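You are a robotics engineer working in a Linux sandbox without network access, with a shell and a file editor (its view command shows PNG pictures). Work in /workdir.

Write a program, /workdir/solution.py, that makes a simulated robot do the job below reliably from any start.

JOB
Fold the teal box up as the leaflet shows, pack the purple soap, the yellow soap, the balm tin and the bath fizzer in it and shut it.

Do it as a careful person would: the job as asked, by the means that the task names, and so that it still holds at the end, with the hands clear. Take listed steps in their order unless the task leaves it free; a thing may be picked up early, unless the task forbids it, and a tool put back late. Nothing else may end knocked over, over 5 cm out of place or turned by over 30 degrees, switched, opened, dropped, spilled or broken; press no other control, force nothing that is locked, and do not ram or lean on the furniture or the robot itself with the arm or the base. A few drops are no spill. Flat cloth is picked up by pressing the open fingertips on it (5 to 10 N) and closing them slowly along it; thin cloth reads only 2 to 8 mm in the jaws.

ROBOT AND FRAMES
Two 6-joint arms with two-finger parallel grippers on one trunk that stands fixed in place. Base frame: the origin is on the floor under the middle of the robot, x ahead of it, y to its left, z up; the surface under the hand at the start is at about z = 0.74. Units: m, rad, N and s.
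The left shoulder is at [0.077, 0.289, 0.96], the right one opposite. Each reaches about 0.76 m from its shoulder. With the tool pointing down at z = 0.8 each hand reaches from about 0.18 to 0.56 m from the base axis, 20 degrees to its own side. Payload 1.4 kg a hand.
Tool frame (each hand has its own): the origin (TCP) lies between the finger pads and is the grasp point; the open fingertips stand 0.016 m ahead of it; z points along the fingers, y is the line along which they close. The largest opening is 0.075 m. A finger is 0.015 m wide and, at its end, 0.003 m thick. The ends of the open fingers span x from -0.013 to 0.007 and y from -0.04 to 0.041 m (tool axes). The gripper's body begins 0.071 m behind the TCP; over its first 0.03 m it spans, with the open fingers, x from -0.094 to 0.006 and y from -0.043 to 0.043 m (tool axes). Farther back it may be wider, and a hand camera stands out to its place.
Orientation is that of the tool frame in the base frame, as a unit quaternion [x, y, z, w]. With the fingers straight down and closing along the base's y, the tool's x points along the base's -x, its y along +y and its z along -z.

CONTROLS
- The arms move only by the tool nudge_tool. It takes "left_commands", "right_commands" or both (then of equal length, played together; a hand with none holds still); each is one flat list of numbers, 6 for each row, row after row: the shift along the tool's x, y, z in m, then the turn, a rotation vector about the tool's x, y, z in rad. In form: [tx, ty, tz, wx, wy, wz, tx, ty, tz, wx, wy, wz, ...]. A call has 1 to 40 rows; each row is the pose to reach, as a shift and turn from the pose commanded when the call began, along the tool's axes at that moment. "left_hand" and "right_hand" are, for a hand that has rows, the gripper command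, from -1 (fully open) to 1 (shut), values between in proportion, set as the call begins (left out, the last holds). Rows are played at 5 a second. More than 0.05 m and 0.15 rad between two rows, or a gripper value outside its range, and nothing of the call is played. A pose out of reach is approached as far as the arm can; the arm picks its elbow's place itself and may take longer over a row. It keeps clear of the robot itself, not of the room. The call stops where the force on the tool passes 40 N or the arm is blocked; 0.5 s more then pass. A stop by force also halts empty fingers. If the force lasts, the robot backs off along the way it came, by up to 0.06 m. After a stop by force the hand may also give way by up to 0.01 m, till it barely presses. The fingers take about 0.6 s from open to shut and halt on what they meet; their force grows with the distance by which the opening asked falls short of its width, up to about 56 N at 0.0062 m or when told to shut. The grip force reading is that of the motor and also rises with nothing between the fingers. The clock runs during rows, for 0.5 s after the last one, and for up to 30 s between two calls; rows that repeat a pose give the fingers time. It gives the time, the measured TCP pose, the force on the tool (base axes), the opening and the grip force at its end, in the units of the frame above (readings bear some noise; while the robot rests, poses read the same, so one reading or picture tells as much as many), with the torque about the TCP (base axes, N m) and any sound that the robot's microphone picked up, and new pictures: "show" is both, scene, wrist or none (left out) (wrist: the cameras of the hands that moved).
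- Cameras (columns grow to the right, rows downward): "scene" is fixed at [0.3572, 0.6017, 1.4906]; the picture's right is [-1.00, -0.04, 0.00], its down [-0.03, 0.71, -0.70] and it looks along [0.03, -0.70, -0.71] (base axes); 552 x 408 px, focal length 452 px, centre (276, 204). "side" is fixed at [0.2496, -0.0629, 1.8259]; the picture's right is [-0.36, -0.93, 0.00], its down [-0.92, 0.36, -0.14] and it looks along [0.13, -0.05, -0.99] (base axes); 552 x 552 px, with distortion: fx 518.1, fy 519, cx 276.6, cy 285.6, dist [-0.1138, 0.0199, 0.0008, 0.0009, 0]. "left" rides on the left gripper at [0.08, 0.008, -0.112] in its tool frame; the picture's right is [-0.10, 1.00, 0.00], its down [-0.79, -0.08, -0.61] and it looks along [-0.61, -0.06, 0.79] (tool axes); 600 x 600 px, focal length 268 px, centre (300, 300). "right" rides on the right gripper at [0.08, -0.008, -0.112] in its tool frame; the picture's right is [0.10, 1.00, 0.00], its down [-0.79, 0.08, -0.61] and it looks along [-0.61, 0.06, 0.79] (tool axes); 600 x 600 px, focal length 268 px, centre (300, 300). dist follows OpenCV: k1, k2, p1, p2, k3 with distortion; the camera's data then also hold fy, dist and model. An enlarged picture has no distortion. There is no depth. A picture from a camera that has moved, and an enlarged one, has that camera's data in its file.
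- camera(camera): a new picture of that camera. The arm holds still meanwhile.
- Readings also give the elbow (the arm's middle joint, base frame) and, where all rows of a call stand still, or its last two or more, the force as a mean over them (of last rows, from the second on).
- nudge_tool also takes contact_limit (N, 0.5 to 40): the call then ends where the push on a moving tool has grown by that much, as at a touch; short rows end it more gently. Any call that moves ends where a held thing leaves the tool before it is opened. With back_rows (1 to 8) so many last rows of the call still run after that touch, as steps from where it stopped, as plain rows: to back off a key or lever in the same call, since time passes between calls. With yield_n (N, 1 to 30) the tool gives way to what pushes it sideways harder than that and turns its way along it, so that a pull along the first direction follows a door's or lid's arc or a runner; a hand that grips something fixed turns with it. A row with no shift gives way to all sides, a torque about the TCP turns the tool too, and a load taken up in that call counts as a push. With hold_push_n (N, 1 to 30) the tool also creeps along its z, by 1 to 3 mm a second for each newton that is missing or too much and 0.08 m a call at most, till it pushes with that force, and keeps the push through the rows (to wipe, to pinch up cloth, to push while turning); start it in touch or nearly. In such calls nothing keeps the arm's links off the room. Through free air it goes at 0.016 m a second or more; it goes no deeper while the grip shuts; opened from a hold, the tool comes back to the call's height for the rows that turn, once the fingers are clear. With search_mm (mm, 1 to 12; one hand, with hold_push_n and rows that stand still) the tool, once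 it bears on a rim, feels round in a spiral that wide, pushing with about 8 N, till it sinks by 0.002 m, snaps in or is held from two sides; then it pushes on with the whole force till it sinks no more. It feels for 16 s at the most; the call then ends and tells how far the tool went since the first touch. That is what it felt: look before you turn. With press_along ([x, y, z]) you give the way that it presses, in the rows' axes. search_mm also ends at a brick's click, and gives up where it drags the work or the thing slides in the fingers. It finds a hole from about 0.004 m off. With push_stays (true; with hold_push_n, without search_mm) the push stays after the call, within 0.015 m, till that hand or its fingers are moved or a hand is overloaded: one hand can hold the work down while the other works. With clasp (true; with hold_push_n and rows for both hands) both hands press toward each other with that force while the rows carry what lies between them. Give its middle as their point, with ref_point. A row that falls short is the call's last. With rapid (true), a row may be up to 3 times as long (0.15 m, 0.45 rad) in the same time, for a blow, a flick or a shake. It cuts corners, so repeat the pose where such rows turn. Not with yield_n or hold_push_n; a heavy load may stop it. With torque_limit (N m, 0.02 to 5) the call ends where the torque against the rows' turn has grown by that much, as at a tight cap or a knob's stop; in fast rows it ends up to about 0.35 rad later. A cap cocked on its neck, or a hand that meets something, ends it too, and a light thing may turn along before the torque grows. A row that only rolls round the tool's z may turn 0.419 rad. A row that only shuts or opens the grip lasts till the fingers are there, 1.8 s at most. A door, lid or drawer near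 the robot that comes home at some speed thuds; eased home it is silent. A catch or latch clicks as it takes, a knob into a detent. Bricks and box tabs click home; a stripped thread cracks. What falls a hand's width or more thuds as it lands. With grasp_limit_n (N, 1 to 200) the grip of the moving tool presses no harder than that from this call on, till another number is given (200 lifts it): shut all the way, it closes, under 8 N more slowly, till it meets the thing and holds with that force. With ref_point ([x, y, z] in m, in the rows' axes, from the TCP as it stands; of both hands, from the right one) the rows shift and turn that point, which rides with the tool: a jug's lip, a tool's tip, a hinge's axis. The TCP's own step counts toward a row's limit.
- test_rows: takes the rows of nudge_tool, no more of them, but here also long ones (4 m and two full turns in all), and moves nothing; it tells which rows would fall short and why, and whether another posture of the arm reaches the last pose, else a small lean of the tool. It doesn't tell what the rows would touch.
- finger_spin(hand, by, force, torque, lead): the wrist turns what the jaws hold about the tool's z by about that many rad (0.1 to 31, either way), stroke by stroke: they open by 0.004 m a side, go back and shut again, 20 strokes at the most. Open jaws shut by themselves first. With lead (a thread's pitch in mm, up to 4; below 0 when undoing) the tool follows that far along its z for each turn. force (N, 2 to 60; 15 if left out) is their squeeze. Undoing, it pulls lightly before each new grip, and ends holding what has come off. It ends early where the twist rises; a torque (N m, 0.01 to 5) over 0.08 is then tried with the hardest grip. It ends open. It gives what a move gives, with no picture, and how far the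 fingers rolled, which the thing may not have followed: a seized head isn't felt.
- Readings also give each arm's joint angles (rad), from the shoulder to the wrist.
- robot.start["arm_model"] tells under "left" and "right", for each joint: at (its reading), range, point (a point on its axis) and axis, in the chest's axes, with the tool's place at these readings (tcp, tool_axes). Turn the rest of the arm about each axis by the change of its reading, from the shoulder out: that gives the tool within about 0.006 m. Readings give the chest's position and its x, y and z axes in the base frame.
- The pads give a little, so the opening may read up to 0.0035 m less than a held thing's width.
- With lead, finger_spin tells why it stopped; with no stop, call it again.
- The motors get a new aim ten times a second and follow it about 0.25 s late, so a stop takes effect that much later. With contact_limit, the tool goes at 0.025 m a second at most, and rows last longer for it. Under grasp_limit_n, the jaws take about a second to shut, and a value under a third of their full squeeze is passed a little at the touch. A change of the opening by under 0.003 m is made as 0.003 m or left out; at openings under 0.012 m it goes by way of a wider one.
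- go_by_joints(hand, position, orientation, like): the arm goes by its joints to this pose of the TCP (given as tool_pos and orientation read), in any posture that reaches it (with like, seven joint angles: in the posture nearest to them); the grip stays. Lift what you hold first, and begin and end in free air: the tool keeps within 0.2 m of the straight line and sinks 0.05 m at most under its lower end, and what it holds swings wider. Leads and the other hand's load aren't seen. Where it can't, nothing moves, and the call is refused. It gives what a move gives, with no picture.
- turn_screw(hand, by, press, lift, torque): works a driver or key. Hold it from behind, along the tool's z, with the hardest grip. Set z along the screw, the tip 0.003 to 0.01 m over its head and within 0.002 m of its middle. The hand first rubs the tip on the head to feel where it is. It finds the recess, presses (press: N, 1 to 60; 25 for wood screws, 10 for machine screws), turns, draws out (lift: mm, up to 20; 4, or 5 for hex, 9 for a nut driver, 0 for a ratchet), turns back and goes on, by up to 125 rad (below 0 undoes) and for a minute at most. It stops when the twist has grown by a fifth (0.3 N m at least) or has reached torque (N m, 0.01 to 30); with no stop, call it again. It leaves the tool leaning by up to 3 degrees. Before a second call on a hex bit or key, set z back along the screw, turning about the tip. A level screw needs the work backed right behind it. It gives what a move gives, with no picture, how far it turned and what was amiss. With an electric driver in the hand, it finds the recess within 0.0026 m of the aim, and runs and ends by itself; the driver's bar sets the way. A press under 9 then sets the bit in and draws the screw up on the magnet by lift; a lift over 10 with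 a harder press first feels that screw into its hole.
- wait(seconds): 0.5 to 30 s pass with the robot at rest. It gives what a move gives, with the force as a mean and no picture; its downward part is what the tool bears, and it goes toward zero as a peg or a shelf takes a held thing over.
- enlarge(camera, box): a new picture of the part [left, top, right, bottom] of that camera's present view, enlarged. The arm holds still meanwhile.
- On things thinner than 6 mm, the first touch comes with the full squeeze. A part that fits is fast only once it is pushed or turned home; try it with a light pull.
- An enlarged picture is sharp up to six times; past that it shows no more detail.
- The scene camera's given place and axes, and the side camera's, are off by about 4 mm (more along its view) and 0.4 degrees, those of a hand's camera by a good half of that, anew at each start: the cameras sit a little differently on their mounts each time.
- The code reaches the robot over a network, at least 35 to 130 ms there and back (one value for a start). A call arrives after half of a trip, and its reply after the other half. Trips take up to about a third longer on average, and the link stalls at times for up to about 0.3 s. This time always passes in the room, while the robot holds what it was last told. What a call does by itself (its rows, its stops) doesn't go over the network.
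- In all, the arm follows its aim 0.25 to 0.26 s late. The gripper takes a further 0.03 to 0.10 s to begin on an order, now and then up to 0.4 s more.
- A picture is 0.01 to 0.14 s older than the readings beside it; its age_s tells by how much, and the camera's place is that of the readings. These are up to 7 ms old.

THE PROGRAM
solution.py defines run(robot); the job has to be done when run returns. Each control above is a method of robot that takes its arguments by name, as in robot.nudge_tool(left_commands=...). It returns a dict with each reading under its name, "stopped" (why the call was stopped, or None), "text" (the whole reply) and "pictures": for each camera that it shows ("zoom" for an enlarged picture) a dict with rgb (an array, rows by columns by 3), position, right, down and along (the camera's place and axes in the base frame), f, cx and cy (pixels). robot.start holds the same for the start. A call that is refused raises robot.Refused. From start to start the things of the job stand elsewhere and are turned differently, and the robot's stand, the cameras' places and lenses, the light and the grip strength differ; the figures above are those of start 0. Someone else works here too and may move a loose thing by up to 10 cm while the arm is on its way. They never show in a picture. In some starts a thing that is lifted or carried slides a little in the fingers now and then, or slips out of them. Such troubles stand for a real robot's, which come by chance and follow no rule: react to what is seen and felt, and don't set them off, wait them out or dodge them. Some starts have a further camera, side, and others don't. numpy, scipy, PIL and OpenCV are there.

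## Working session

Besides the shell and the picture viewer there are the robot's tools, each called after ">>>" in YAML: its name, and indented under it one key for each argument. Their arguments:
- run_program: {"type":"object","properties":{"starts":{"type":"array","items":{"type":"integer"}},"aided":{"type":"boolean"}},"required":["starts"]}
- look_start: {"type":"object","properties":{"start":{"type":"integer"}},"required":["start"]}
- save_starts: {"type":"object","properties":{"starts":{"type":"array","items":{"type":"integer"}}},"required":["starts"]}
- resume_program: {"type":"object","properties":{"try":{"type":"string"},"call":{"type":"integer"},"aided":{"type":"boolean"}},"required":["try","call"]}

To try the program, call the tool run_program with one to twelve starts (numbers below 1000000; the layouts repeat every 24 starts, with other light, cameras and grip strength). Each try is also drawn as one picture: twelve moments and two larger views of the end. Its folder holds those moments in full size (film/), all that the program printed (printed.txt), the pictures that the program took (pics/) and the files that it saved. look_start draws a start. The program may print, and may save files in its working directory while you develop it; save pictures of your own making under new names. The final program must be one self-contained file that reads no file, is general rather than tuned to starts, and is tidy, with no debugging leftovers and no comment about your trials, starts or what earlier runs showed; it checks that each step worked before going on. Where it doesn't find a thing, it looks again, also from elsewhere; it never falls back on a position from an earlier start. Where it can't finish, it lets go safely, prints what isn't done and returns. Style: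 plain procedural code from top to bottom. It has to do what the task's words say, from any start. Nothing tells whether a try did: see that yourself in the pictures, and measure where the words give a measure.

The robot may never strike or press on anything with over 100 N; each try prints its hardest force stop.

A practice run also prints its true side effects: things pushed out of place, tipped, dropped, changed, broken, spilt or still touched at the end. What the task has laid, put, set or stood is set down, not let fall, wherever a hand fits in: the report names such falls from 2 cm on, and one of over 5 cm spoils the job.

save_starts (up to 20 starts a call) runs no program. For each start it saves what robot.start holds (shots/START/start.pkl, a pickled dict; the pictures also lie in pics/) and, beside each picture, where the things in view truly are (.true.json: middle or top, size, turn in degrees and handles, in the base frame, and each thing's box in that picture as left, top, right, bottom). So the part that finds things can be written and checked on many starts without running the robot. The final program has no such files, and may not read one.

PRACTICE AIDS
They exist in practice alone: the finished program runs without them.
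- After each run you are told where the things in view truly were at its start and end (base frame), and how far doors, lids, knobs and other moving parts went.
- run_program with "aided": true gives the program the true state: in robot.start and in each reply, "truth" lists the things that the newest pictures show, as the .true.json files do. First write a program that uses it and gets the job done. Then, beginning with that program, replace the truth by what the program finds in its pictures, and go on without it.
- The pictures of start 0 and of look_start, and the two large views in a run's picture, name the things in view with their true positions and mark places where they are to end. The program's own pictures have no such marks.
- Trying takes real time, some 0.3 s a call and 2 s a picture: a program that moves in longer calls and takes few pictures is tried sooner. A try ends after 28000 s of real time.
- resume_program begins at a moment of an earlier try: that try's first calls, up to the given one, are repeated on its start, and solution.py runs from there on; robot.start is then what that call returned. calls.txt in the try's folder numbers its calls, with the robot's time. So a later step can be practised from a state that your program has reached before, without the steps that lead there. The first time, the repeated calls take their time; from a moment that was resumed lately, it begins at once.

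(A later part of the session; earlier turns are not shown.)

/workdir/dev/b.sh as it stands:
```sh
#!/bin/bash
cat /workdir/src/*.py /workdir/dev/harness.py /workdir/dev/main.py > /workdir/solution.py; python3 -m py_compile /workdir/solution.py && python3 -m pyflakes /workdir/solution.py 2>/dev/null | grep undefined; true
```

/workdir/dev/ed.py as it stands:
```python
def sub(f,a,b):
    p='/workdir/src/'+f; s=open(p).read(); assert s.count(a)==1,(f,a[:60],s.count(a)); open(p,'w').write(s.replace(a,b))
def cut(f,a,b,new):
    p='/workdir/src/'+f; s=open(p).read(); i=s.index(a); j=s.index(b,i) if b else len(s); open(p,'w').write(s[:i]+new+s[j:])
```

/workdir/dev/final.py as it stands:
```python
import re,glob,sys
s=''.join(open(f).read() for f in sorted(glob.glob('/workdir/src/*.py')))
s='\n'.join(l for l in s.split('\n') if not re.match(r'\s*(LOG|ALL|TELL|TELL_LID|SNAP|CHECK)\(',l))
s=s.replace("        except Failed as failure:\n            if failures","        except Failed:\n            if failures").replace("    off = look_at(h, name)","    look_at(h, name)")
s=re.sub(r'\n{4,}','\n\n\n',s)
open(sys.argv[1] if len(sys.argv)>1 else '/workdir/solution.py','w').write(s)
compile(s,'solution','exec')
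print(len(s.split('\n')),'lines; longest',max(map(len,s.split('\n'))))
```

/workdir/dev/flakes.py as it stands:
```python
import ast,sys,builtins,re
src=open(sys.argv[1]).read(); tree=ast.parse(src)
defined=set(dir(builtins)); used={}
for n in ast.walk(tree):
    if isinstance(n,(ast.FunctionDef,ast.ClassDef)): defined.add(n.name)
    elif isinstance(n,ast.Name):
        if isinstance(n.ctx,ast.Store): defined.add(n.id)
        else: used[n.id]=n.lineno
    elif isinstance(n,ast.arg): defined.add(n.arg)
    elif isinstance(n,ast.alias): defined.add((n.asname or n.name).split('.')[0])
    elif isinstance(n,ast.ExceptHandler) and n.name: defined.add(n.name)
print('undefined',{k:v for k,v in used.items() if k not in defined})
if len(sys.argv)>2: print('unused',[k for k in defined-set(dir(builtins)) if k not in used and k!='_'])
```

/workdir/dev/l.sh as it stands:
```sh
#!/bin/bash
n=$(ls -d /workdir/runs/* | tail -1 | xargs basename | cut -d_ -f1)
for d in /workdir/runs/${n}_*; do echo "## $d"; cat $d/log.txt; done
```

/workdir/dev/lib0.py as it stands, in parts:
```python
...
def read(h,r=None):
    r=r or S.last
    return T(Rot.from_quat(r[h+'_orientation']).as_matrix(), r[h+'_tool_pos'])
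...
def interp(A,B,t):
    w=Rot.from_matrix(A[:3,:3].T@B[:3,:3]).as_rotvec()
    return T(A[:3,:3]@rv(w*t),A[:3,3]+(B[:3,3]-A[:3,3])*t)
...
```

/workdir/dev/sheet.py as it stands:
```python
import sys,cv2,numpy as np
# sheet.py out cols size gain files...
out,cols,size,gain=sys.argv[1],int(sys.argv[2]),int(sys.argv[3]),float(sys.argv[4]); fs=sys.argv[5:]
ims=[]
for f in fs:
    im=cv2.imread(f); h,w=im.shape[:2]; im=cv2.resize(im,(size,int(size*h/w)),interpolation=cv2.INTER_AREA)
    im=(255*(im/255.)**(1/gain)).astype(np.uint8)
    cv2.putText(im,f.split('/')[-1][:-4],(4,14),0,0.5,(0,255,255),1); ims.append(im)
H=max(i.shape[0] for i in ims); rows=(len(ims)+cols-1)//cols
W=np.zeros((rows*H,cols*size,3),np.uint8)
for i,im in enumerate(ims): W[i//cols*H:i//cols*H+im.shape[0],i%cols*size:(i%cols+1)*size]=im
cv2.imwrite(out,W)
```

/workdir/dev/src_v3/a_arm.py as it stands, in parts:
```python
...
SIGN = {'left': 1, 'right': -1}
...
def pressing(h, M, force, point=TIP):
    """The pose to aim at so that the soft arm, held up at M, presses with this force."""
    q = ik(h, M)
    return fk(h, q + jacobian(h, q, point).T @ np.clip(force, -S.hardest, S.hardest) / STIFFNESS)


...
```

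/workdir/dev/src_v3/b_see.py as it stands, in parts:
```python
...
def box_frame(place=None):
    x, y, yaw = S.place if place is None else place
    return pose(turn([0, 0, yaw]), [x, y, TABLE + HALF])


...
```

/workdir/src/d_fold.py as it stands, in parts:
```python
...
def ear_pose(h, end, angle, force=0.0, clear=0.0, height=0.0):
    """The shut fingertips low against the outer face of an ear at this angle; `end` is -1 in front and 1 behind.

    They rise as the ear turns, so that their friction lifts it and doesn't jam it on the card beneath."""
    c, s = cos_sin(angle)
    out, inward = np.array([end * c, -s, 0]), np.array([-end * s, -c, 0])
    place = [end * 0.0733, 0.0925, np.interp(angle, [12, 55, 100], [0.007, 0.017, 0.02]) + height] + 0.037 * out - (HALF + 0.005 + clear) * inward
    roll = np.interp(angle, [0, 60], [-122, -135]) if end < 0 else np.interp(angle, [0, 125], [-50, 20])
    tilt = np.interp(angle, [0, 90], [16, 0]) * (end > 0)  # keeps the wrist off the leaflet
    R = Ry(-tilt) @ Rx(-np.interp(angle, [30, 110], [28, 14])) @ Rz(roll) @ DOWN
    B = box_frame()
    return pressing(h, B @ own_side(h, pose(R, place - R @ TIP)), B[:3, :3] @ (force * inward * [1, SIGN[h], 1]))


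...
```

>>> resume_program:
  try: "145_start71"
  call: 220
  aided: true

```text
start 71: the program ran to its end; ended at 356 s after 112 calls; force stops 0; side effects: none; picture: runs/148_start71/film.png
truly, at the start (base frame, m): teal box middle [0.401, 0.146, 0.741], turned -91.0 degrees; purple soap middle [0.282, 0.376, 0.751], turned 52.0 degrees; teal box inside top [0.402, 0.146, 0.743], turned -91.0 degrees; yellow soap middle [0.435, -0.123, 0.751], turned 0.0 degrees; balm tin middle [0.382, 0.371, 0.75], turned -11.0 degrees; bath fizzer middle [0.299, -0.161, 0.752], turned -36.0 degrees; teal box left front ear middle [0.302, 0.261, 0.741], turned to -0.0 degrees (shut 90.0, open 0.0); teal box left side middle [0.402, 0.26, 0.741], turned to 0.0 degrees (shut 90.0, open 0.0); teal box right front ear middle [0.299, 0.035, 0.741], turned to -0.0 degrees (shut 90.0, open 0.0); teal box front wall middle [0.302, 0.148, 0.741], turned to -0.0 degrees (shut 90.0, open 0.0); teal box wall top middle [0.278, 0.148, 0.741], turned to -0.0 degrees (shut 90.0, open 0.0); teal box inner wall middle [0.253, 0.148, 0.741], turned to 0.0 degrees (shut 90.0, open 0.0); teal box left back ear middle [0.5, 0.258, 0.741], turned to 0.0 degrees (shut 90.0, open 0.0); teal box right side middle [0.399, 0.033, 0.741], turned to 0.0 degrees (shut 90.0, open 0.0); teal box back wall middle [0.499, 0.145, 0.741], turned to -0.0 degrees (shut 90.0, open 0.0); teal box right back ear middle [0.497, 0.032, 0.741], turned to 0.0 degrees (shut 90.0, open 0.0)
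truly, at the end (base frame, m): teal box middle [0.382, 0.084, 0.742], turned -86.0 degrees; purple soap middle [0.332, 0.439, 0.751], turned 0.0 degrees; teal box inside top [0.383, 0.084, 0.743], turned -86.0 degrees; yellow soap middle [0.332, -0.456, 0.751], turned -30.0 degrees; balm tin middle [0.426, 0.439, 0.75], turned 30.0 degrees; bath fizzer middle [0.332, -0.357, 0.752], turned -64.0 degrees; teal box right front ear middle [0.289, -0.009, 0.764], turned to 19.5 degrees (shut 90.0, open 0.0); teal box left side middle [0.374, 0.182, 0.762], turned to 73.8 degrees (shut 90.0, open 0.0); teal box left back ear middle [0.455, 0.165, 0.769], turned to 74.6 degrees (shut 90.0, open 0.0); teal box left front ear middle [0.296, 0.151, 0.769], turned to 74.8 degrees (shut 90.0, open 0.0); teal box front wall middle [0.283, 0.077, 0.742], turned to 0.0 degrees (shut 90.0, open 0.0); teal box wall top middle [0.259, 0.075, 0.742], turned to 0.1 degrees (shut 90.0, open 0.0); teal box right side middle [0.389, -0.011, 0.763], turned to 80.1 degrees (shut 90.0, open 0.0); teal box inner wall middle [0.234, 0.073, 0.742], turned to -0.0 degrees (shut 90.0, open 0.0); teal box back wall middle [0.48, 0.092, 0.742], turned to 0.0 degrees (shut 90.0, open 0.0); teal box right back ear middle [0.479, 0.012, 0.765], turned to 41.5 degrees (shut 90.0, open 0.0)
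truly, parts that move: teal box left front ear turns from 90 (shut) to 0 (open) degrees: -0 at the start, -1.1 to 148.1 on the way, 74.8 at the end; teal box left side turns from 90 (shut) to 0 (open) degrees: 0 at the start, 0 to 91.6 on the way, 73.8 at the end; teal box right front ear turns from 90 (shut) to 0 (open) degrees: -0 at the start, -1.2 to 41.7 on the way, 19.5 at the end; teal box front wall turns from 90 (shut) to 0 (open) degrees: -0 at the start, -0 to -0 on the way, 0 at the end; teal box wall top turns from 90 (shut) to 0 (open) degrees: -0 at the start, -0 to 0.1 on the way, 0.1 at the end; teal box inner wall turns from 90 (shut) to 0 (open) degrees: 0 at the start, 0 to 0 on the way, -0 at the end; teal box left back ear turns from 90 (shut) to 0 (open) degrees: 0 at the start, -1.1 to 148.3 on the way, 74.6 at the end; teal box right side turns from 90 (shut) to 0 (open) degrees: 0 at the start, 0 to 93.2 on the way, 80.1 at the end
```

```bash
cd /workdir && dev/l.sh | grep "s=" | cut -d' ' -f2- | pr -2 -t -w 150; ls runs/148_start71/snap*; python3 dev/sheet.py /tmp/s.png 4 450 1.8 runs/148_start71/snap*_sc.png runs/148_start71/snap*_ri.png
```

```text
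0 ls=85.7 lbe=14.2 [108.  96.	7.] [ 0.2 -0.3	0.1]			   0 rs=83.9 rbe=12.9 [110. -97.   8.] [-0.3  0.5 -0.1]
12 ls=91.6 lbe=18.2 [105.  87.	 7.] [ 0.3 -1.	 0.2]			   12 rs=90.8 rbe=17.5 [108. -87.   9.] [-0.4  1.  -0.2]
25 ls=86.7 lbe=35.8 [102.  77.	 9.] [-0.  -1.1	 0.4]			   25 rs=87.6 rbe=38.8 [104. -76.  10.] [-1.1  0.8  0.7]
40 ls=87.3 lbe=43.7 [101.  73.	12.] [-1.1 -1.	 1. ]			   40 rs=89.3 rbe=45.0 [105. -75.  11.] [-1.3  1.3  0.6]
55 ls=88.8 lbe=55.5 [99. 68. 14.] [-0.6 -1.   0.7]			   55 rs=91.9 rbe=57.7 [104. -71.  15.] [-1.5  1.4  0.3]
70 ls=90.2 lbe=76.6 [90. 62. 16.] [-0.8 -0.7  0.7]			   70 rs=92.6 rbe=61.1 [104. -72.  16.] [-3.3  1.4  0.7]
85 ls=89.1 lbe=91.8 [81. 59. 18.] [-0.6 -0.7  0.3]			   85 rs=92.6 rbe=62.1 [103. -73.  16.] [-4.   2.5  0.7]
100 ls=88.0 lbe=113.8 [70. 57. 17.] [-0.7 -0.1	0.6]			   100 rs=92.6 rbe=62.7 [ 99. -75.  16.] [-5.	2.1  0.7]
115 ls=87.1 lbe=127.5 [62. 58. 18.] [-0.8  0.3	0.7]			   115 rs=92.4 rbe=71.2 [ 92. -76.  15.] [-5.1	2.2  1.3]
138 ls=80.8 lbe=148.2 [49. 68. 18.] [-0.8 -0.1 -0.3]			   138 rs=92.4 rbe=73.4 [ 74. -77.  15.] [-4.3	1.1  1.9]
0 ls=80.9 lfe=12.4 [-113.   96.	   7.] [0.5 0.1 0.7]			   0 rs=79.5 rfe=6.7 [-110.  -95.    9.] [ 0.2	0.4 -0.3]
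12 ls=83.2 lfe=23.6 [-109.   84.    8.] [-0.   0.5  2.8]		   12 rs=88.5 rfe=10.6 [-108.  -86.   11.] [ 0.4  1.5 -1. ]
25 ls=82.0 lfe=39.6 [-102.   73.   15.] [ 0.5 -0.3  1.1]		   25 rs=91.4 rfe=23.2 [-105.  -79.   11.] [-0.2  0.8  2. ]
40 ls=81.7 lfe=46.8 [-99.  67.	17.] [ 0.7 -0.6 -0.4]			   40 rs=91.4 rfe=26.0 [-104.  -78.   12.] [ 0.7  2.  -0.1]
55 ls=82.6 lfe=47.5 [-99.  66.	17.] [ 0.4 -0.3	 0.8]			   55 rs=91.4 rfe=31.4 [-103.  -76.   13.] [ 1.2  2.6 -0.7]
70 ls=85.7 lfe=61.3 [-95.  62.	17.] [ 1.1 -0.4	 0. ]			   70 rs=92.4 rfe=39.1 [-101.  -74.   13.] [ 2.1  2.7 -1.5]
85 ls=87.0 lfe=84.7 [-85.  58.	17.] [0.7 0.2 1.9]			   85 rs=93.2 rfe=39.2 [-100.  -75.   13.] [ 3.6  3.3 -2.6]
100 ls=86.5 lfe=101.2 [-77.  59.  17.] [1.1 0.	1. ]			   100 rs=93.2 rfe=39.1 [-100.	-78.   13.] [ 5.   3.1 -3. ]
115 ls=85.4 lfe=119.8 [-66.  59.  18.] [ 1.2  0.  -0.2]			   115 rs=93.2 rfe=38.9 [-98. -81.  13.] [ 6.1	2.9 -3.6]
145 ls=74.5 lfe=148.1 [-50.  71.  18.] [ 0.8  0.4 -0.1]			   145 rs=93.0 rfe=41.7 [-82. -89.  13.] [ 6.1	2.6 -3.7]
runs/148_start71/snap01_e1_25_sc.png
runs/148_start71/snap02_e1_25_ri.png
runs/148_start71/snap03_e1_70_sc.png
runs/148_start71/snap04_e1_70_ri.png
runs/148_start71/snap05_e-1_25_sc.png
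runs/148_start71/snap06_e-1_25_ri.png
runs/148_start71/snap07_e-1_70_sc.png
runs/148_start71/snap08_e-1_70_ri.png
```

View /tmp/s.png

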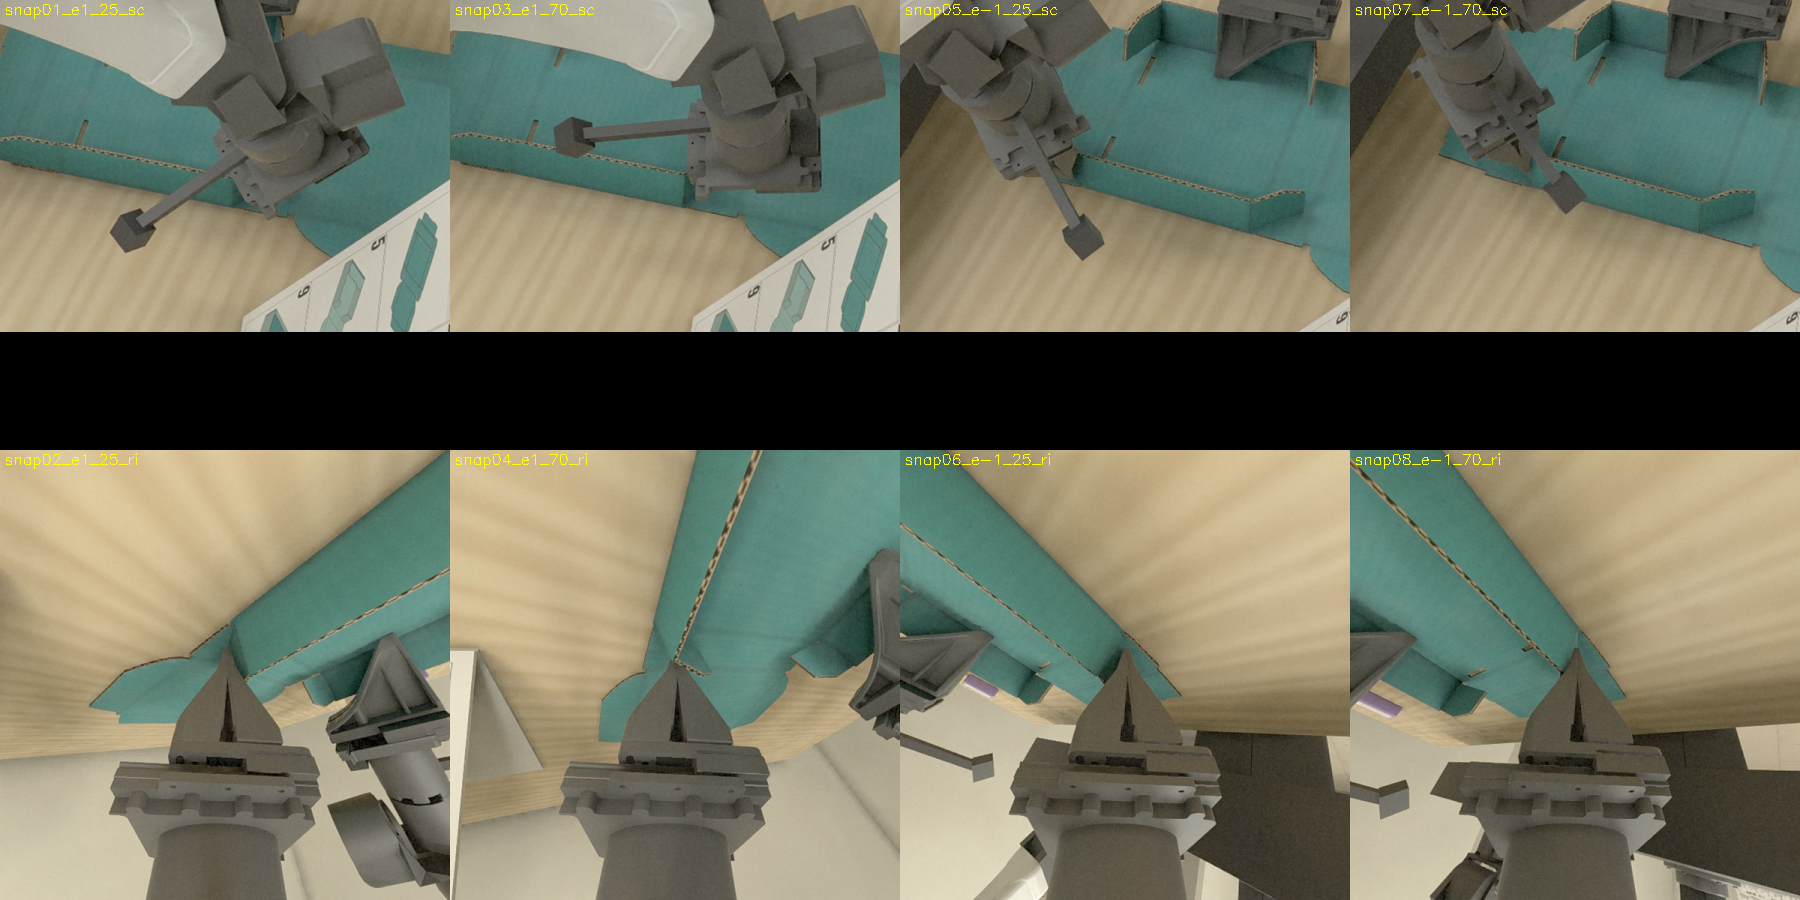

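```bash
cd /workdir && python3 - <<'EOF'
exec(open('dev/ed.py').read())
sub('src/d_fold.py',"B[:3, :3] @ (force * inward * [1, SIGN[h], 1]))","B[:3, :3] @ (force * inward * [1, SIGN[h], 1] + [0, 0, lift]))")
sub('src/d_fold.py',"    B = box_frame()\n    return pressing(h, B @ own_side","    B, lift = box_frame(), np.interp(angle, [0, 25, 85, 115], [0, 2, 2, 0]) * (force > 0)\n    return pressing(h, B @ own_side")
sub('src/d_fold.py',"[12, 55, 100], [0.007, 0.017, 0.02]","[12, 70, 115], [0.007, 0.014, 0.02]")
EOF
sed -i "/SNAP(/d" dev/main.py; dev/b.sh; grep -n "lift" src/d_fold.py | head -5
```

```text
62:        LOG('lifted', fingertip(), felt(h).round(1), TRUE(h, name))
116:    They rise as the ear turns, so that their friction lifts it and doesn't jam it on the card beneath."""
200:    def at_top(angle, lean, lift=0.0):
201:        return front(lean, polar(radius, angle), force=polar(lift, angle + 90))
216:        move({'right': [at_top(55, lean, lift) for lean, lift in ((22, -1), (10, -3), (0, -4), (-8, -3))]}, step=0.014, linger=2)Traceback (most recent call last):
  File "<stdin>", line 2, in <module>
  File "<string>", line 2, in sub
FileNotFoundError: [Errno 2] No such file or directory: '/workdir/src/src/d_fold.py'
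```

>>> resume_program:
  try: "145_start71"
  call: 220
  aided: true

```text
start 71: the program ran to its end; ended at 356 s after 104 calls; force stops 0; side effects: none; picture: runs/149_start71/film.png
truly, at the start (base frame, m): teal box middle [0.401, 0.146, 0.741], turned -91.0 degrees; purple soap middle [0.282, 0.376, 0.751], turned 52.0 degrees; teal box inside top [0.402, 0.146, 0.743], turned -91.0 degrees; yellow soap middle [0.435, -0.123, 0.751], turned 0.0 degrees; balm tin middle [0.382, 0.371, 0.75], turned -11.0 degrees; bath fizzer middle [0.299, -0.161, 0.752], turned -36.0 degrees; teal box left front ear middle [0.302, 0.261, 0.741], turned to -0.0 degrees (shut 90.0, open 0.0); teal box left side middle [0.402, 0.26, 0.741], turned to 0.0 degrees (shut 90.0, open 0.0); teal box right front ear middle [0.299, 0.035, 0.741], turned to -0.0 degrees (shut 90.0, open 0.0); teal box front wall middle [0.302, 0.148, 0.741], turned to -0.0 degrees (shut 90.0, open 0.0); teal box wall top middle [0.278, 0.148, 0.741], turned to -0.0 degrees (shut 90.0, open 0.0); teal box inner wall middle [0.253, 0.148, 0.741], turned to 0.0 degrees (shut 90.0, open 0.0); teal box left back ear middle [0.5, 0.258, 0.741], turned to 0.0 degrees (shut 90.0, open 0.0); teal box right side middle [0.399, 0.033, 0.741], turned to 0.0 degrees (shut 90.0, open 0.0); teal box back wall middle [0.499, 0.145, 0.741], turned to -0.0 degrees (shut 90.0, open 0.0); teal box right back ear middle [0.497, 0.032, 0.741], turned to 0.0 degrees (shut 90.0, open 0.0)
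truly, at the end (base frame, m): teal box middle [0.38, 0.085, 0.742], turned -87.0 degrees; purple soap middle [0.332, 0.439, 0.751], turned 0.0 degrees; teal box inside top [0.381, 0.085, 0.743], turned -87.0 degrees; yellow soap middle [0.332, -0.456, 0.751], turned -30.0 degrees; balm tin middle [0.426, 0.439, 0.75], turned 30.0 degrees; bath fizzer middle [0.332, -0.357, 0.752], turned -64.0 degrees; teal box right front ear middle [0.286, -0.008, 0.764], turned to 18.7 degrees (shut 90.0, open 0.0); teal box left side middle [0.374, 0.182, 0.762], turned to 74.1 degrees (shut 90.0, open 0.0); teal box left back ear middle [0.455, 0.164, 0.769], turned to 74.3 degrees (shut 90.0, open 0.0); teal box left front ear middle [0.295, 0.152, 0.769], turned to 74.8 degrees (shut 90.0, open 0.0); teal box front wall middle [0.281, 0.079, 0.742], turned to 0.0 degrees (shut 90.0, open 0.0); teal box right side middle [0.385, -0.01, 0.763], turned to 80.1 degrees (shut 90.0, open 0.0); teal box wall top middle [0.257, 0.078, 0.742], turned to 0.1 degrees (shut 90.0, open 0.0); teal box inner wall middle [0.232, 0.076, 0.742], turned to -0.0 degrees (shut 90.0, open 0.0); teal box back wall middle [0.478, 0.09, 0.742], turned to 0.0 degrees (shut 90.0, open 0.0); teal box right back ear middle [0.475, 0.011, 0.765], turned to 42.3 degrees (shut 90.0, open 0.0)
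truly, parts that move: teal box left front ear turns from 90 (shut) to 0 (open) degrees: -0 at the start, -1.1 to 148.6 on the way, 74.8 at the end; teal box left side turns from 90 (shut) to 0 (open) degrees: 0 at the start, 0 to 91.4 on the way, 74.1 at the end; teal box right front ear turns from 90 (shut) to 0 (open) degrees: -0 at the start, -1.2 to 39.9 on the way, 18.7 at the end; teal box front wall turns from 90 (shut) to 0 (open) degrees: -0 at the start, -0 to -0 on the way, 0 at the end; teal box wall top turns from 90 (shut) to 0 (open) degrees: -0 at the start, -0 to 0.1 on the way, 0.1 at the end; teal box inner wall turns from 90 (shut) to 0 (open) degrees: 0 at the start, 0 to 0 on the way, -0 at the end; teal box left back ear turns from 90 (shut) to 0 (open) degrees: 0 at the start, -1.1 to 147.2 on the way, 74.3 at the end; teal box right side turns from 90 (shut) to 0 (open) degrees: 0 at the start, 0 to 93.3 on the way, 80.1 at the end
```

```bash
cd /workdir && dev/l.sh | grep "s=" | cut -d' ' -f2- | tr -s ' ' | pr -2 -t -w 130 | expand | tr -s ' '
```

```text
0 ls=86.7 lbe=13.7 [108. 95. 7.] [ 0.1 -0.2 0.1] 0 rs=84.9 rbe=12.2 [108. -97. 7.] [-0.1 0.4 -0.1]
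12 ls=91.4 lbe=18.1 [105. 87. 7.] [ 0.3 -1.1 -0.1] 12 rs=92.2 rbe=17.1 [107. -87. 8.] [-0.4 0.9 -0. ]
25 ls=87.1 lbe=35.9 [102. 77. 9.] [-0.3 -1. 0.5] 25 rs=87.4 rbe=38.6 [103. -77. 9.] [-0.5 1.3 0.3]
40 ls=86.7 lbe=43.0 [101. 74. 11.] [-0.7 -1.2 0.5] 40 rs=88.8 rbe=42.7 [105. -76. 11.] [-1.5 1.3 0.6]
55 ls=88.2 lbe=56.0 [99. 68. 15.] [-0.6 -1. 0.1] 55 rs=92.5 rbe=58.4 [104. -71. 15.] [-1.6 1.3 0.5]
70 ls=90.2 lbe=76.9 [90. 62. 16.] [-0.8 -0.7 0.4] 70 rs=92.6 rbe=60.1 [104. -72. 16.] [-3. 1.8 0.5]
85 ls=89.5 lbe=92.6 [81. 60. 17.] [-0.8 -0.7 -0. ] 85 rs=92.6 rbe=62.6 [103. -73. 17.] [-3.8 2.5 0.5]
100 ls=88.7 lbe=114.3 [70. 57. 17.] [-0.7 -0. 0.8] 100 rs=92.5 rbe=69.3 [ 97. -74. 16.] [-4.8 2.1 0.9]
115 ls=87.2 lbe=127.9 [62. 57. 18.] [-0.9 0.4 0.8] 115 rs=92.4 rbe=75.4 [ 89. -75. 15.] [-5. 1.8 1.1]
138 ls=80.9 lbe=147.2 [48. 67. 19.] [-0.8 0.1 0. ] 138 rs=92.3 rbe=73.5 [ 74. -77. 15.] [-4.5 0.7 1.9]
0 ls=79.3 lfe=12.3 [-113. 97. 7.] [ 0.2 -0. 0.6] 0 rs=79.7 rfe=6.1 [-110. -94. 8.] [-0.4 -0.5 0.9]
12 ls=82.9 lfe=21.4 [-109. 87. 8.] [ 0.5 -0.7 0.2] 12 rs=89.3 rfe=9.1 [-108. -86. 10.] [-0.3 0.4 0.8]
25 ls=81.6 lfe=41.1 [-101. 73. 15.] [ 0.3 -0.3 1.3] 25 rs=91.8 rfe=17.3 [-105. -81. 10.] [-0.4 0.9 2. ]
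40 ls=81.6 lfe=47.1 [-98. 68. 17.] [ 0.9 -1. -1.4] 40 rs=91.8 rfe=19.4 [-104. -80. 12.] [ 0.6 2.5 -0.1]
55 ls=82.5 lfe=47.2 [-99. 67. 17.] [ 0.7 -0.6 0.2] 55 rs=91.9 rfe=25.5 [-103. -78. 12.] [ 1.2 2.5 -0.5]
70 ls=86.4 lfe=61.4 [-95. 61. 17.] [ 1.2 -0.3 0.2] 70 rs=91.9 rfe=38.8 [-100. -75. 12.] [ 1.9 2.6 -1. ]
85 ls=87.0 lfe=83.1 [-85. 58. 17.] [0.8 0.1 1.4] 85 rs=93.3 rfe=39.1 [-99. -76. 13.] [ 3.2 3.2 -2.2]
100 ls=86.6 lfe=101.5 [-77. 59. 17.] [ 1.2 -0.2 0.8] 100 rs=93.3 rfe=39.0 [-100. -79. 12.] [ 5. 3.2 -2.8]
115 ls=85.1 lfe=120.7 [-66. 60. 19.] [ 1.5 -0.1 -0.6] 115 rs=93.3 rfe=38.7 [-97. -82. 12.] [ 6. 3.2 -3.4]
145 ls=74.1 lfe=148.6 [-50. 71. 18.] [0.8 0.5 0.3] 145 rs=93.1 rfe=39.9 [-82. -90. 12.] [ 5.7 2.2 -2.8]
```

```bash
cd /workdir && python3 - <<'EOF'
exec(open('dev/ed.py').read())
sub('d_fold.py',"B[:3, :3] @ (force * inward * [1, SIGN[h], 1]))","B[:3, :3] @ (force * inward * [1, SIGN[h], 1] + [0, 0, lift]))")
sub('d_fold.py',"    B = box_frame()\n    return pressing(h, B @ own_side","    B, lift = box_frame(), np.interp(angle, [0, 25, 85, 115], [0, 2, 2, 0]) * (force > 0)\n    return pressing(h, B @ own_side")
sub('d_fold.py',"[12, 55, 100], [0.007, 0.017, 0.02]","[12, 70, 115], [0.007, 0.014, 0.02]")
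EOF
dev/b.sh; grep -n "lift" src/d_fold.py | head -5
cat > dev/e.sh <<'EOF'
#!/bin/bash
/workdir/dev/l.sh | grep "s=" | cut -d' ' -f2- | tr -s ' ' | pr -2 -t -w 130 | expand | tr -s ' '
EOF
chmod +x dev/e.sh
```

```text
62:        LOG('lifted', fingertip(), felt(h).round(1), TRUE(h, name))
116:    They rise as the ear turns, so that their friction lifts it and doesn't jam it on the card beneath."""
123:    B, lift = box_frame(), np.interp(angle, [0, 25, 85, 115], [0, 2, 2, 0]) * (force > 0)
124:    return pressing(h, B @ own_side(h, pose(R, place - R @ TIP)), B[:3, :3] @ (force * inward * [1, SIGN[h], 1] + [0, 0, lift]))
200:    def at_top(angle, lean, lift=0.0):
```

>>> resume_program:
  try: "145_start71"
  call: 220
  aided: true

```text
start 71: the program ran to its end; ended at 355 s after 104 calls; force stops 0; side effects: none; picture: runs/150_start71/film.png
truly, at the start (base frame, m): teal box middle [0.401, 0.146, 0.741], turned -91.0 degrees; purple soap middle [0.282, 0.376, 0.751], turned 52.0 degrees; teal box inside top [0.402, 0.146, 0.743], turned -91.0 degrees; yellow soap middle [0.435, -0.123, 0.751], turned 0.0 degrees; balm tin middle [0.382, 0.371, 0.75], turned -11.0 degrees; bath fizzer middle [0.299, -0.161, 0.752], turned -36.0 degrees; teal box left front ear middle [0.302, 0.261, 0.741], turned to -0.0 degrees (shut 90.0, open 0.0); teal box left side middle [0.402, 0.26, 0.741], turned to 0.0 degrees (shut 90.0, open 0.0); teal box right front ear middle [0.299, 0.035, 0.741], turned to -0.0 degrees (shut 90.0, open 0.0); teal box front wall middle [0.302, 0.148, 0.741], turned to -0.0 degrees (shut 90.0, open 0.0); teal box wall top middle [0.278, 0.148, 0.741], turned to -0.0 degrees (shut 90.0, open 0.0); teal box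 inner wall middle [0.253, 0.148, 0.741], turned to 0.0 degrees (shut 90.0, open 0.0); teal box left back ear middle [0.5, 0.258, 0.741], turned to 0.0 degrees (shut 90.0, open 0.0); teal box right side middle [0.399, 0.033, 0.741], turned to 0.0 degrees (shut 90.0, open 0.0); teal box back wall middle [0.499, 0.145, 0.741], turned to -0.0 degrees (shut 90.0, open 0.0); teal box right back ear middle [0.497, 0.032, 0.741], turned to 0.0 degrees (shut 90.0, open 0.0)
truly, at the end (base frame, m): teal box middle [0.382, 0.081, 0.742], turned -85.0 degrees; purple soap middle [0.332, 0.439, 0.751], turned 0.0 degrees; teal box inside top [0.384, 0.082, 0.743], turned -85.0 degrees; yellow soap middle [0.332, -0.456, 0.751], turned -30.0 degrees; balm tin middle [0.426, 0.439, 0.75], turned 30.0 degrees; bath fizzer middle [0.332, -0.357, 0.752], turned -64.0 degrees; teal box right front ear middle [0.309, 0.003, 0.769], turned to 76.6 degrees (shut 90.0, open 0.0); teal box left side middle [0.373, 0.178, 0.762], turned to 74.2 degrees (shut 90.0, open 0.0); teal box left back ear middle [0.454, 0.163, 0.769], turned to 75.6 degrees (shut 90.0, open 0.0); teal box left front ear middle [0.295, 0.146, 0.769], turned to 75.0 degrees (shut 90.0, open 0.0); teal box front wall middle [0.284, 0.072, 0.742], turned to 0.0 degrees (shut 90.0, open 0.0); teal box wall top middle [0.259, 0.07, 0.742], turned to -0.0 degrees (shut 90.0, open 0.0); teal box inner wall middle [0.235, 0.068, 0.742], turned to -0.0 degrees (shut 90.0, open 0.0); teal box right side middle [0.391, -0.015, 0.763], turned to 75.7 degrees (shut 90.0, open 0.0); teal box back wall middle [0.48, 0.09, 0.742], turned to -0.0 degrees (shut 90.0, open 0.0); teal box right back ear middle [0.466, 0.015, 0.768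], turned to 78.6 degrees (shut 90.0, open 0.0)
truly, parts that move: teal box left front ear turns from 90 (shut) to 0 (open) degrees: -0 at the start, -1.1 to 148.5 on the way, 75 at the end; teal box left side turns from 90 (shut) to 0 (open) degrees: 0 at the start, 0 to 91.1 on the way, 74.2 at the end; teal box right front ear turns from 90 (shut) to 0 (open) degrees: -0 at the start, -1.2 to 149.9 on the way, 76.6 at the end; teal box front wall turns from 90 (shut) to 0 (open) degrees: -0 at the start, -0 to -0 on the way, 0 at the end; teal box wall top turns from 90 (shut) to 0 (open) degrees: -0 at the start, -0 to -0 on the way, -0 at the end; teal box inner wall turns from 90 (shut) to 0 (open) degrees: 0 at the start, 0 to 0 on the way, -0 at the end; teal box left back ear turns from 90 (shut) to 0 (open) degrees: 0 at the start, -1.1 to 147.8 on the way, 75.6 at the end; teal box right side turns from 90 (shut) to 0 (open) degrees: 0 at the start, 0 to 89.7 on the way, 75.7 at the end
```

```bash
cd /workdir && dev/e.sh
```

```text
0 ls=87.6 lbe=12.7 [108. 95. 7.] [ 0.4 -0.3 -0.1] 0 rs=84.2 rbe=12.8 [109. -97. 8.] [ 0.1 0.9 -0.4]
12 ls=91.1 lbe=18.7 [105. 87. 9.] [ 0.3 -1.1 0.3] 12 rs=89.4 rbe=20.5 [107. -87. 10.] [-0.2 1.1 0.6]
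25 ls=86.5 lbe=36.0 [107. 73. 15.] [-0.3 -0.9 0.3] 25 rs=87.0 rbe=41.7 [108. -72. 18.] [-0.9 0.8 0.6]
40 ls=85.8 lbe=46.7 [104. 68. 16.] [-0.2 -1. 0.3] 40 rs=87.5 rbe=51.8 [108. -68. 20.] [-1. 1. -0.]
55 ls=87.6 lbe=56.1 [102. 64. 17.] [-0.8 -0.6 0.7] 55 rs=89.7 rbe=68.9 [104. -65. 20.] [-1.3 0.7 0.6]
70 ls=88.2 lbe=73.7 [93. 59. 18.] [-0.6 -0.8 0.4] 70 rs=89.1 rbe=93.9 [ 95. -58. 24.] [-1. 0.8 -0. ]
85 ls=86.8 lbe=91.2 [82. 55. 21.] [-0.4 -0.6 -0. ] 85 rs=88.4 rbe=111.4 [ 85. -53. 25.] [-1. 0.1 0.2]
100 ls=88.7 lbe=114.2 [71. 56. 18.] [-0.8 -0.1 0.4] 100 rs=87.9 rbe=131.9 [ 69. -54. 21.] [-0.7 -0.5 -0.1]
115 ls=87.2 lbe=127.7 [62. 58. 17.] [-0.9 0.4 0.8] 115 rs=86.4 rbe=139.3 [ 59. -57. 19.] [-0.7 -0.7 -0. ]
138 ls=80.1 lbe=147.8 [47. 67. 18.] [-0.8 0.1 0.2] 138 rs=80.0 rbe=151.1 [ 48. -67. 19.] [-0.3 0. -0.5]
0 ls=79.2 lfe=12.5 [-113. 97. 7.] [ 0.8 -0.6 -1.6] 0 rs=79.4 rfe=13.5 [-113. -97. 7.] [ 0.4 0.4 -0.1]
12 ls=81.1 lfe=25.6 [-108. 84. 10.] [ 0.5 -0.3 0.6] 12 rs=81.0 rfe=26.7 [-108. -85. 11.] [0.2 0.9 0.5]
25 ls=80.9 lfe=47.8 [-98. 69. 17.] [ 0.6 -0.4 1.4] 25 rs=80.9 rfe=50.4 [-98. -68. 19.] [0.2 0.8 1. ]
40 ls=80.9 lfe=54.9 [-96. 65. 16.] [ 0.8 -0.8 -0.6] 40 rs=80.7 rfe=57.8 [-96. -64. 20.] [ 0.8 1.5 -0.7]
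55 ls=84.9 lfe=57.1 [-96. 62. 15.] [ 1.3 -0.7 -0.2] 55 rs=82.3 rfe=64.0 [-94. -61. 19.] [ 1.2 1.4 -1.1]
70 ls=86.4 lfe=75.8 [-89. 58. 16.] [ 1.1 -0.4 0.5] 70 rs=84.3 rfe=78.6 [-88. -59. 18.] [ 1. 1.1 -0.1]
85 ls=86.5 lfe=94.8 [-80. 55. 18.] [ 0.7 -0.1 1.3] 85 rs=84.4 rfe=95.7 [-79. -56. 21.] [ 1.2 1. -0.3]
100 ls=86.0 lfe=107.3 [-74. 57. 18.] [ 1.2 -0.1 0.5] 100 rs=84.5 rfe=111.3 [-71. -57. 20.] [ 0.7 0.3 -0. ]
115 ls=84.5 lfe=121.1 [-66. 60. 19.] [ 1.2 0. -0.1] 115 rs=84.2 rfe=123.9 [-64. -61. 20.] [ 1. 0.5 -0.8]
145 ls=74.2 lfe=148.5 [-50. 70. 18.] [0.7 0.5 0.2] 145 rs=75.9 rfe=149.9 [-50. -72. 19.] [ 1.2 0.2 -0.7]
```

```bash
cd /workdir && python3 dev/final.py && python3 dev/flakes.py solution.py; rm -rf dev/src_v4; cp -r src dev/src_v4
```

```text
1628 lines; longest 146
undefined {}
```

>>> run_program:
  starts: [107,108,109,110,111,112,113,114,115,116,117,118]

```text
start 107: the program ran to its end; ended at 894 s after 566 calls; force stops 0; side effects: none; picture: runs/151_start107/film.png
truly, at the start (base frame, m): teal box middle [0.41, 0.029, 0.741], turned -126.0 degrees; purple soap middle [0.366, 0.385, 0.751], turned -16.0 degrees; teal box inside top [0.411, 0.028, 0.743], turned -126.0 degrees; yellow soap middle [0.262, -0.207, 0.751], turned 79.0 degrees; balm tin middle [0.326, 0.269, 0.75], turned -158.0 degrees; bath fizzer middle [0.43, -0.182, 0.752], turned -51.0 degrees; teal box right side middle [0.343, -0.062, 0.741], turned to 0.0 degrees (shut 90.0, open 0.0); teal box right back ear middle [0.422, -0.12, 0.741], turned to 0.0 degrees (shut 90.0, open 0.0); teal box right front ear middle [0.262, -0.003, 0.741], turned to -0.0 degrees (shut 90.0, open 0.0); teal box left front ear middle [0.396, 0.179, 0.741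], turned to -0.0 degrees (shut 90.0, open 0.0); teal box front wall middle [0.331, 0.087, 0.741], turned to -0.0 degrees (shut 90.0, open 0.0); teal box back wall middle [0.489, -0.029, 0.741], turned to -0.0 degrees (shut 90.0, open 0.0); teal box inner wall middle [0.291, 0.116, 0.741], turned to 0.0 degrees (shut 90.0, open 0.0); teal box wall top middle [0.31, 0.102, 0.741], turned to -0.0 degrees (shut 90.0, open 0.0); teal box right lid wing middle [0.506, -0.169, 0.741], turned to 0.0 degrees (shut 90.0, open 0.0); teal box left side middle [0.477, 0.12, 0.741], turned to 0.0 degrees (shut 90.0, open 0.0)
truly, at the end (base frame, m): teal box middle [0.375, -0.078, 0.741], turned 0.0 degrees; purple soap middle [0.413, -0.043, 0.754], turned 1.0 degrees; teal box inside top [0.375, -0.076, 0.743], turned 0.0 degrees; yellow soap middle [0.333, -0.098, 0.754], turned 0.0 degrees; balm tin middle [0.335, -0.043, 0.753], turned -136.0 degrees; teal box wall top middle [0.375, -0.151, 0.784], turned to 91.0 degrees (shut 90.0, open 0.0); teal box left front ear middle [0.311, -0.152, 0.763], turned to 89.5 degrees (shut 90.0, open 0.0); teal box left lid wing middle [0.29, -0.074, 0.768], turned to 97.8 degrees (shut 90.0, open 0.0); teal box lid middle [0.375, -0.071, 0.784], turned to 93.1 degrees (shut 90.0, open 0.0); teal box left side middle [0.283, -0.078, 0.763], turned to 89.2 degrees (shut 90.0, open 0.0); teal box lid flap middle [0.375, -0.143, 0.766], turned to 86.4 degrees (shut 90.0, open 0.0); teal box inner wall middle [0.375, -0.147, 0.763], turned to 88.0 degrees (shut 90.0, open 0.0); teal box front wall middle [0.375, -0.155, 0.763], turned to 89.3 degrees (shut 90.0, open 0.0); teal box left back ear middle [0.307, -0.005, 0.763], turned to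 89.3 degrees (shut 90.0, open 0.0); teal box right front ear middle [0.44, -0.151, 0.763], turned to 89.5 degrees (shut 90.0, open 0.0); teal box back wall middle [0.374, 0.0, 0.763], turned to 87.4 degrees (shut 90.0, open 0.0)
truly, parts that move: teal box right side turns from 90 (shut) to 0 (open) degrees: 0 at the start, 0 to 136.3 on the way, 89.2 at the end; teal box right back ear turns from 90 (shut) to 0 (open) degrees: 0 at the start, -4 to 147.8 on the way, 89.3 at the end; teal box right front ear turns from 90 (shut) to 0 (open) degrees: -0 at the start, -4 to 151.4 on the way, 89.5 at the end; teal box left front ear turns from 90 (shut) to 0 (open) degrees: -0 at the start, -2.7 to 145.9 on the way, 89.5 at the end; teal box front wall turns from 90 (shut) to 0 (open) degrees: -0 at the start, -0 to 90 on the way, 89.3 at the end; teal box back wall turns from 90 (shut) to 0 (open) degrees: -0 at the start, -1.1 to 90.7 on the way, 87.4 at the end; teal box inner wall turns from 90 (shut) to 0 (open) degrees: 0 at the start, 0 to 110 on the way, 88 at the end; teal box wall top turns from 90 (shut) to 0 (open) degrees: -0 at the start, -0 to 98.3 on the way, 91 at the end
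The box is folded, packed and shut.

start 108: the program ran to its end; ended at 967 s after 603 calls; force stops 0; side effects: none; picture: runs/151_start108/film.png
truly, at the start (base frame, m): teal box middle [0.4, -0.106, 0.741], turned -92.0 degrees; purple soap middle [0.371, 0.138, 0.751], turned -145.0 degrees; teal box inside top [0.401, -0.106, 0.743], turned -92.0 degrees; yellow soap middle [0.506, -0.304, 0.751], turned 7.0 degrees; balm tin middle [0.455, 0.1, 0.75], turned 163.0 degrees; bath fizzer middle [0.246, -0.308, 0.752], turned 136.0 degrees; teal box right side middle [0.396, -0.219, 0.741], turned to 0.0 degrees (shut 90.0, open 0.0); teal box right front ear middle [0.296, -0.215, 0.741], turned to -0.0 degrees (shut 90.0, open 0.0); teal box right back ear middle [0.494, -0.221, 0.741], turned to 0.0 degrees (shut 90.0, open 0.0); teal box left front ear middle [0.303, 0.011, 0.741], turned to -0.0 degrees (shut 90.0, open 0.0); teal box front wall middle [0.301, -0.102, 0.741], turned to -0.0 degrees (shut 90.0, open 0.0); teal box wall top middle [0.277, -0.102, 0.741], turned to -0.0 degrees (shut 90.0, open 0.0); teal box inner wall middle [0.252, -0.101, 0.741], turned to 0.0 degrees (shut 90.0, open 0.0); teal box left side middle [0.403, 0.008, 0.741], turned to 0.0 degrees (shut 90.0, open 0.0); teal box back wall middle [0.498, -0.109, 0.741], turned to -0.0 degrees (shut 90.0, open 0.0); teal box right lid wing middle [0.59, -0.215, 0.741], turned to 0.0 degrees (shut 90.0, open 0.0)
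truly, at the end (base frame, m): teal box middle [0.38, -0.077, 0.741], turned 0.0 degrees; purple soap middle [0.421, -0.04, 0.754], turned 179.0 degrees; teal box inside top [0.38, -0.075, 0.743], turned 0.0 degrees; yellow soap middle [0.415, -0.1, 0.754], turned 0.0 degrees; balm tin middle [0.341, -0.042, 0.753], turned -163.0 degrees; bath fizzer middle [0.339, -0.098, 0.755], turned -153.0 degrees; teal box wall top middle [0.38, -0.151, 0.785], turned to 89.4 degrees (shut 90.0, open 0.0); teal box left front ear middle [0.315, -0.15, 0.763], turned to 89.5 degrees (shut 90.0, open 0.0); teal box left lid wing middle [0.296, -0.073, 0.768], turned to 99.9 degrees (shut 90.0, open 0.0); teal box lid middle [0.38, -0.071, 0.784], turned to 92.4 degrees (shut 90.0, open 0.0); teal box left side middle [0.288, -0.077, 0.763], turned to 89.1 degrees (shut 90.0, open 0.0); teal box lid flap middle [0.38, -0.143, 0.766], turned to 87.3 degrees (shut 90.0, open 0.0); teal box inner wall middle [0.38, -0.147, 0.763], turned to 89.6 degrees (shut 90.0, open 0.0); teal box front wall middle [0.38, -0.154, 0.763], turned to 89.3 degrees (shut 90.0, open 0.0); teal box left back ear middle [0.313, -0.003, 0.763], turned to 89.4 degrees (shut 90.0, open 0.0); teal box right front ear middle [0.445, -0.151, 0.763], turned to 89.5 degrees (shut 90.0, open 0.0)
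truly, parts that move: teal box right side turns from 90 (shut) to 0 (open) degrees: 0 at the start, 0 to 136.5 on the way, 89.1 at the end; teal box right front ear turns from 90 (shut) to 0 (open) degrees: -0 at the start, -4.4 to 154.9 on the way, 89.5 at the end; teal box right back ear turns from 90 (shut) to 0 (open) degrees: 0 at the start, -4.3 to 148.3 on the way, 89.4 at the end; teal box left front ear turns from 90 (shut) to 0 (open) degrees: -0 at the start, -3.1 to 147.7 on the way, 89.5 at the end; teal box front wall turns from 90 (shut) to 0 (open) degrees: -0 at the start, -0 to 89.9 on the way, 89.3 at the end; teal box wall top turns from 90 (shut) to 0 (open) degrees: -0 at the start, -0 to 97.4 on the way, 89.4 at the end; teal box inner wall turns from 90 (shut) to 0 (open) degrees: 0 at the start, 0 to 109.1 on the way, 89.6 at the end; teal box left side turns from 90 (shut) to 0 (open) degrees: 0 at the start, 0 to 135.9 on the way, 89.1 at the end
The box is folded, packed and shut.

start 109: the program ran to its end; ended at 1041 s after 661 calls; force stops 0; side effects: none; picture: runs/151_start109/film.png
truly, at the start (base frame, m): teal box middle [0.436, -0.09, 0.741], turned -87.0 degrees; purple soap middle [0.436, 0.165, 0.751], turned -26.0 degrees; teal box inside top [0.438, -0.09, 0.743], turned -87.0 degrees; yellow soap middle [0.437, -0.319, 0.751], turned 88.0 degrees; balm tin middle [0.674, 0.156, 0.75], turned 65.0 degrees; bath fizzer middle [0.377, -0.403, 0.752], turned -91.0 degrees; teal box right front ear middle [0.341, -0.208, 0.741], turned to -0.0 degrees (shut 90.0, open 0.0); teal box right side middle [0.441, -0.204, 0.741], turned to 0.0 degrees (shut 90.0, open 0.0); teal box front wall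 middle [0.338, -0.095, 0.741], turned to -0.0 degrees (shut 90.0, open 0.0); teal box wall top middle [0.313, -0.096, 0.741], turned to -0.0 degrees (shut 90.0, open 0.0); teal box inner wall middle [0.288, -0.097, 0.741], turned to 0.0 degrees (shut 90.0, open 0.0); teal box right back ear middle [0.539, -0.199, 0.741], turned to 0.0 degrees (shut 90.0, open 0.0); teal box left front ear middle [0.33, 0.018, 0.741], turned to -0.0 degrees (shut 90.0, open 0.0); teal box back wall middle [0.534, -0.086, 0.741], turned to -0.0 degrees (shut 90.0, open 0.0); teal box left side middle [0.431, 0.023, 0.741], turned to 0.0 degrees (shut 90.0, open 0.0); teal box right lid wing middle [0.634, -0.185, 0.741], turned to 0.0 degrees (shut 90.0, open 0.0)
truly, at the end (base frame, m): teal box middle [0.374, -0.074, 0.741], turned -1.0 degrees; purple soap middle [0.412, -0.036, 0.754], turned -1.0 degrees; teal box inside top [0.374, -0.073, 0.743], turned -1.0 degrees; yellow soap middle [0.408, -0.095, 0.754], turned 180.0 degrees; balm tin middle [0.336, -0.036, 0.753], turned 69.0 degrees; bath fizzer middle [0.336, -0.093, 0.755], turned -67.0 degrees; teal box wall top middle [0.373, -0.148, 0.785], turned to 85.4 degrees (shut 90.0, open 0.0); teal box left front ear middle [0.309, -0.147, 0.763], turned to 89.5 degrees (shut 90.0, open 0.0); teal box left lid wing middle [0.29, -0.07, 0.767], turned to 99.3 degrees (shut 90.0, open 0.0); teal box lid middle [0.374, -0.068, 0.784], turned to 92.2 degrees (shut 90.0, open 0.0); teal box left side middle [0.282, -0.074, 0.763], turned to 89.1 degrees (shut 90.0, open 0.0); teal box lid flap middle [0.373, -0.14, 0.765], turned to 87.7 degrees (shut 90.0, open 0.0); teal box inner wall middle [0.373, -0.144, 0.764], turned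 to 93.6 degrees (shut 90.0, open 0.0); teal box front wall middle [0.373, -0.151, 0.763], turned to 89.3 degrees (shut 90.0, open 0.0); teal box left back ear middle [0.307, 0.0, 0.763], turned to 89.4 degrees (shut 90.0, open 0.0); teal box back wall middle [0.375, 0.003, 0.763], turned to 88.6 degrees (shut 90.0, open 0.0)
truly, parts that move: teal box right front ear turns from 90 (shut) to 0 (open) degrees: -0 at the start, -1.5 to 152.2 on the way, 89.5 at the end; teal box right side turns from 90 (shut) to 0 (open) degrees: 0 at the start, 0 to 135 on the way, 89.1 at the end; teal box front wall turns from 90 (shut) to 0 (open) degrees: -0 at the start, -0 to 91.9 on the way, 89.3 at the end; teal box wall top turns from 90 (shut) to 0 (open) degrees: -0 at the start, -0 to 99.5 on the way, 85.4 at the end; teal box inner wall turns from 90 (shut) to 0 (open) degrees: 0 at the start, -0.9 to 110.2 on the way, 93.6 at the end; teal box right back ear turns from 90 (shut) to 0 (open) degrees: 0 at the start, -1.5 to 146.6 on the way, 89.4 at the end; teal box left front ear turns from 90 (shut) to 0 (open) degrees: -0 at the start, -4.2 to 144.5 on the way, 89.5 at the end; teal box back wall turns from 90 (shut) to 0 (open) degrees: -0 at the start, -1.1 to 90.6 on the way, 88.6 at the end
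The box is folded, packed and shut.

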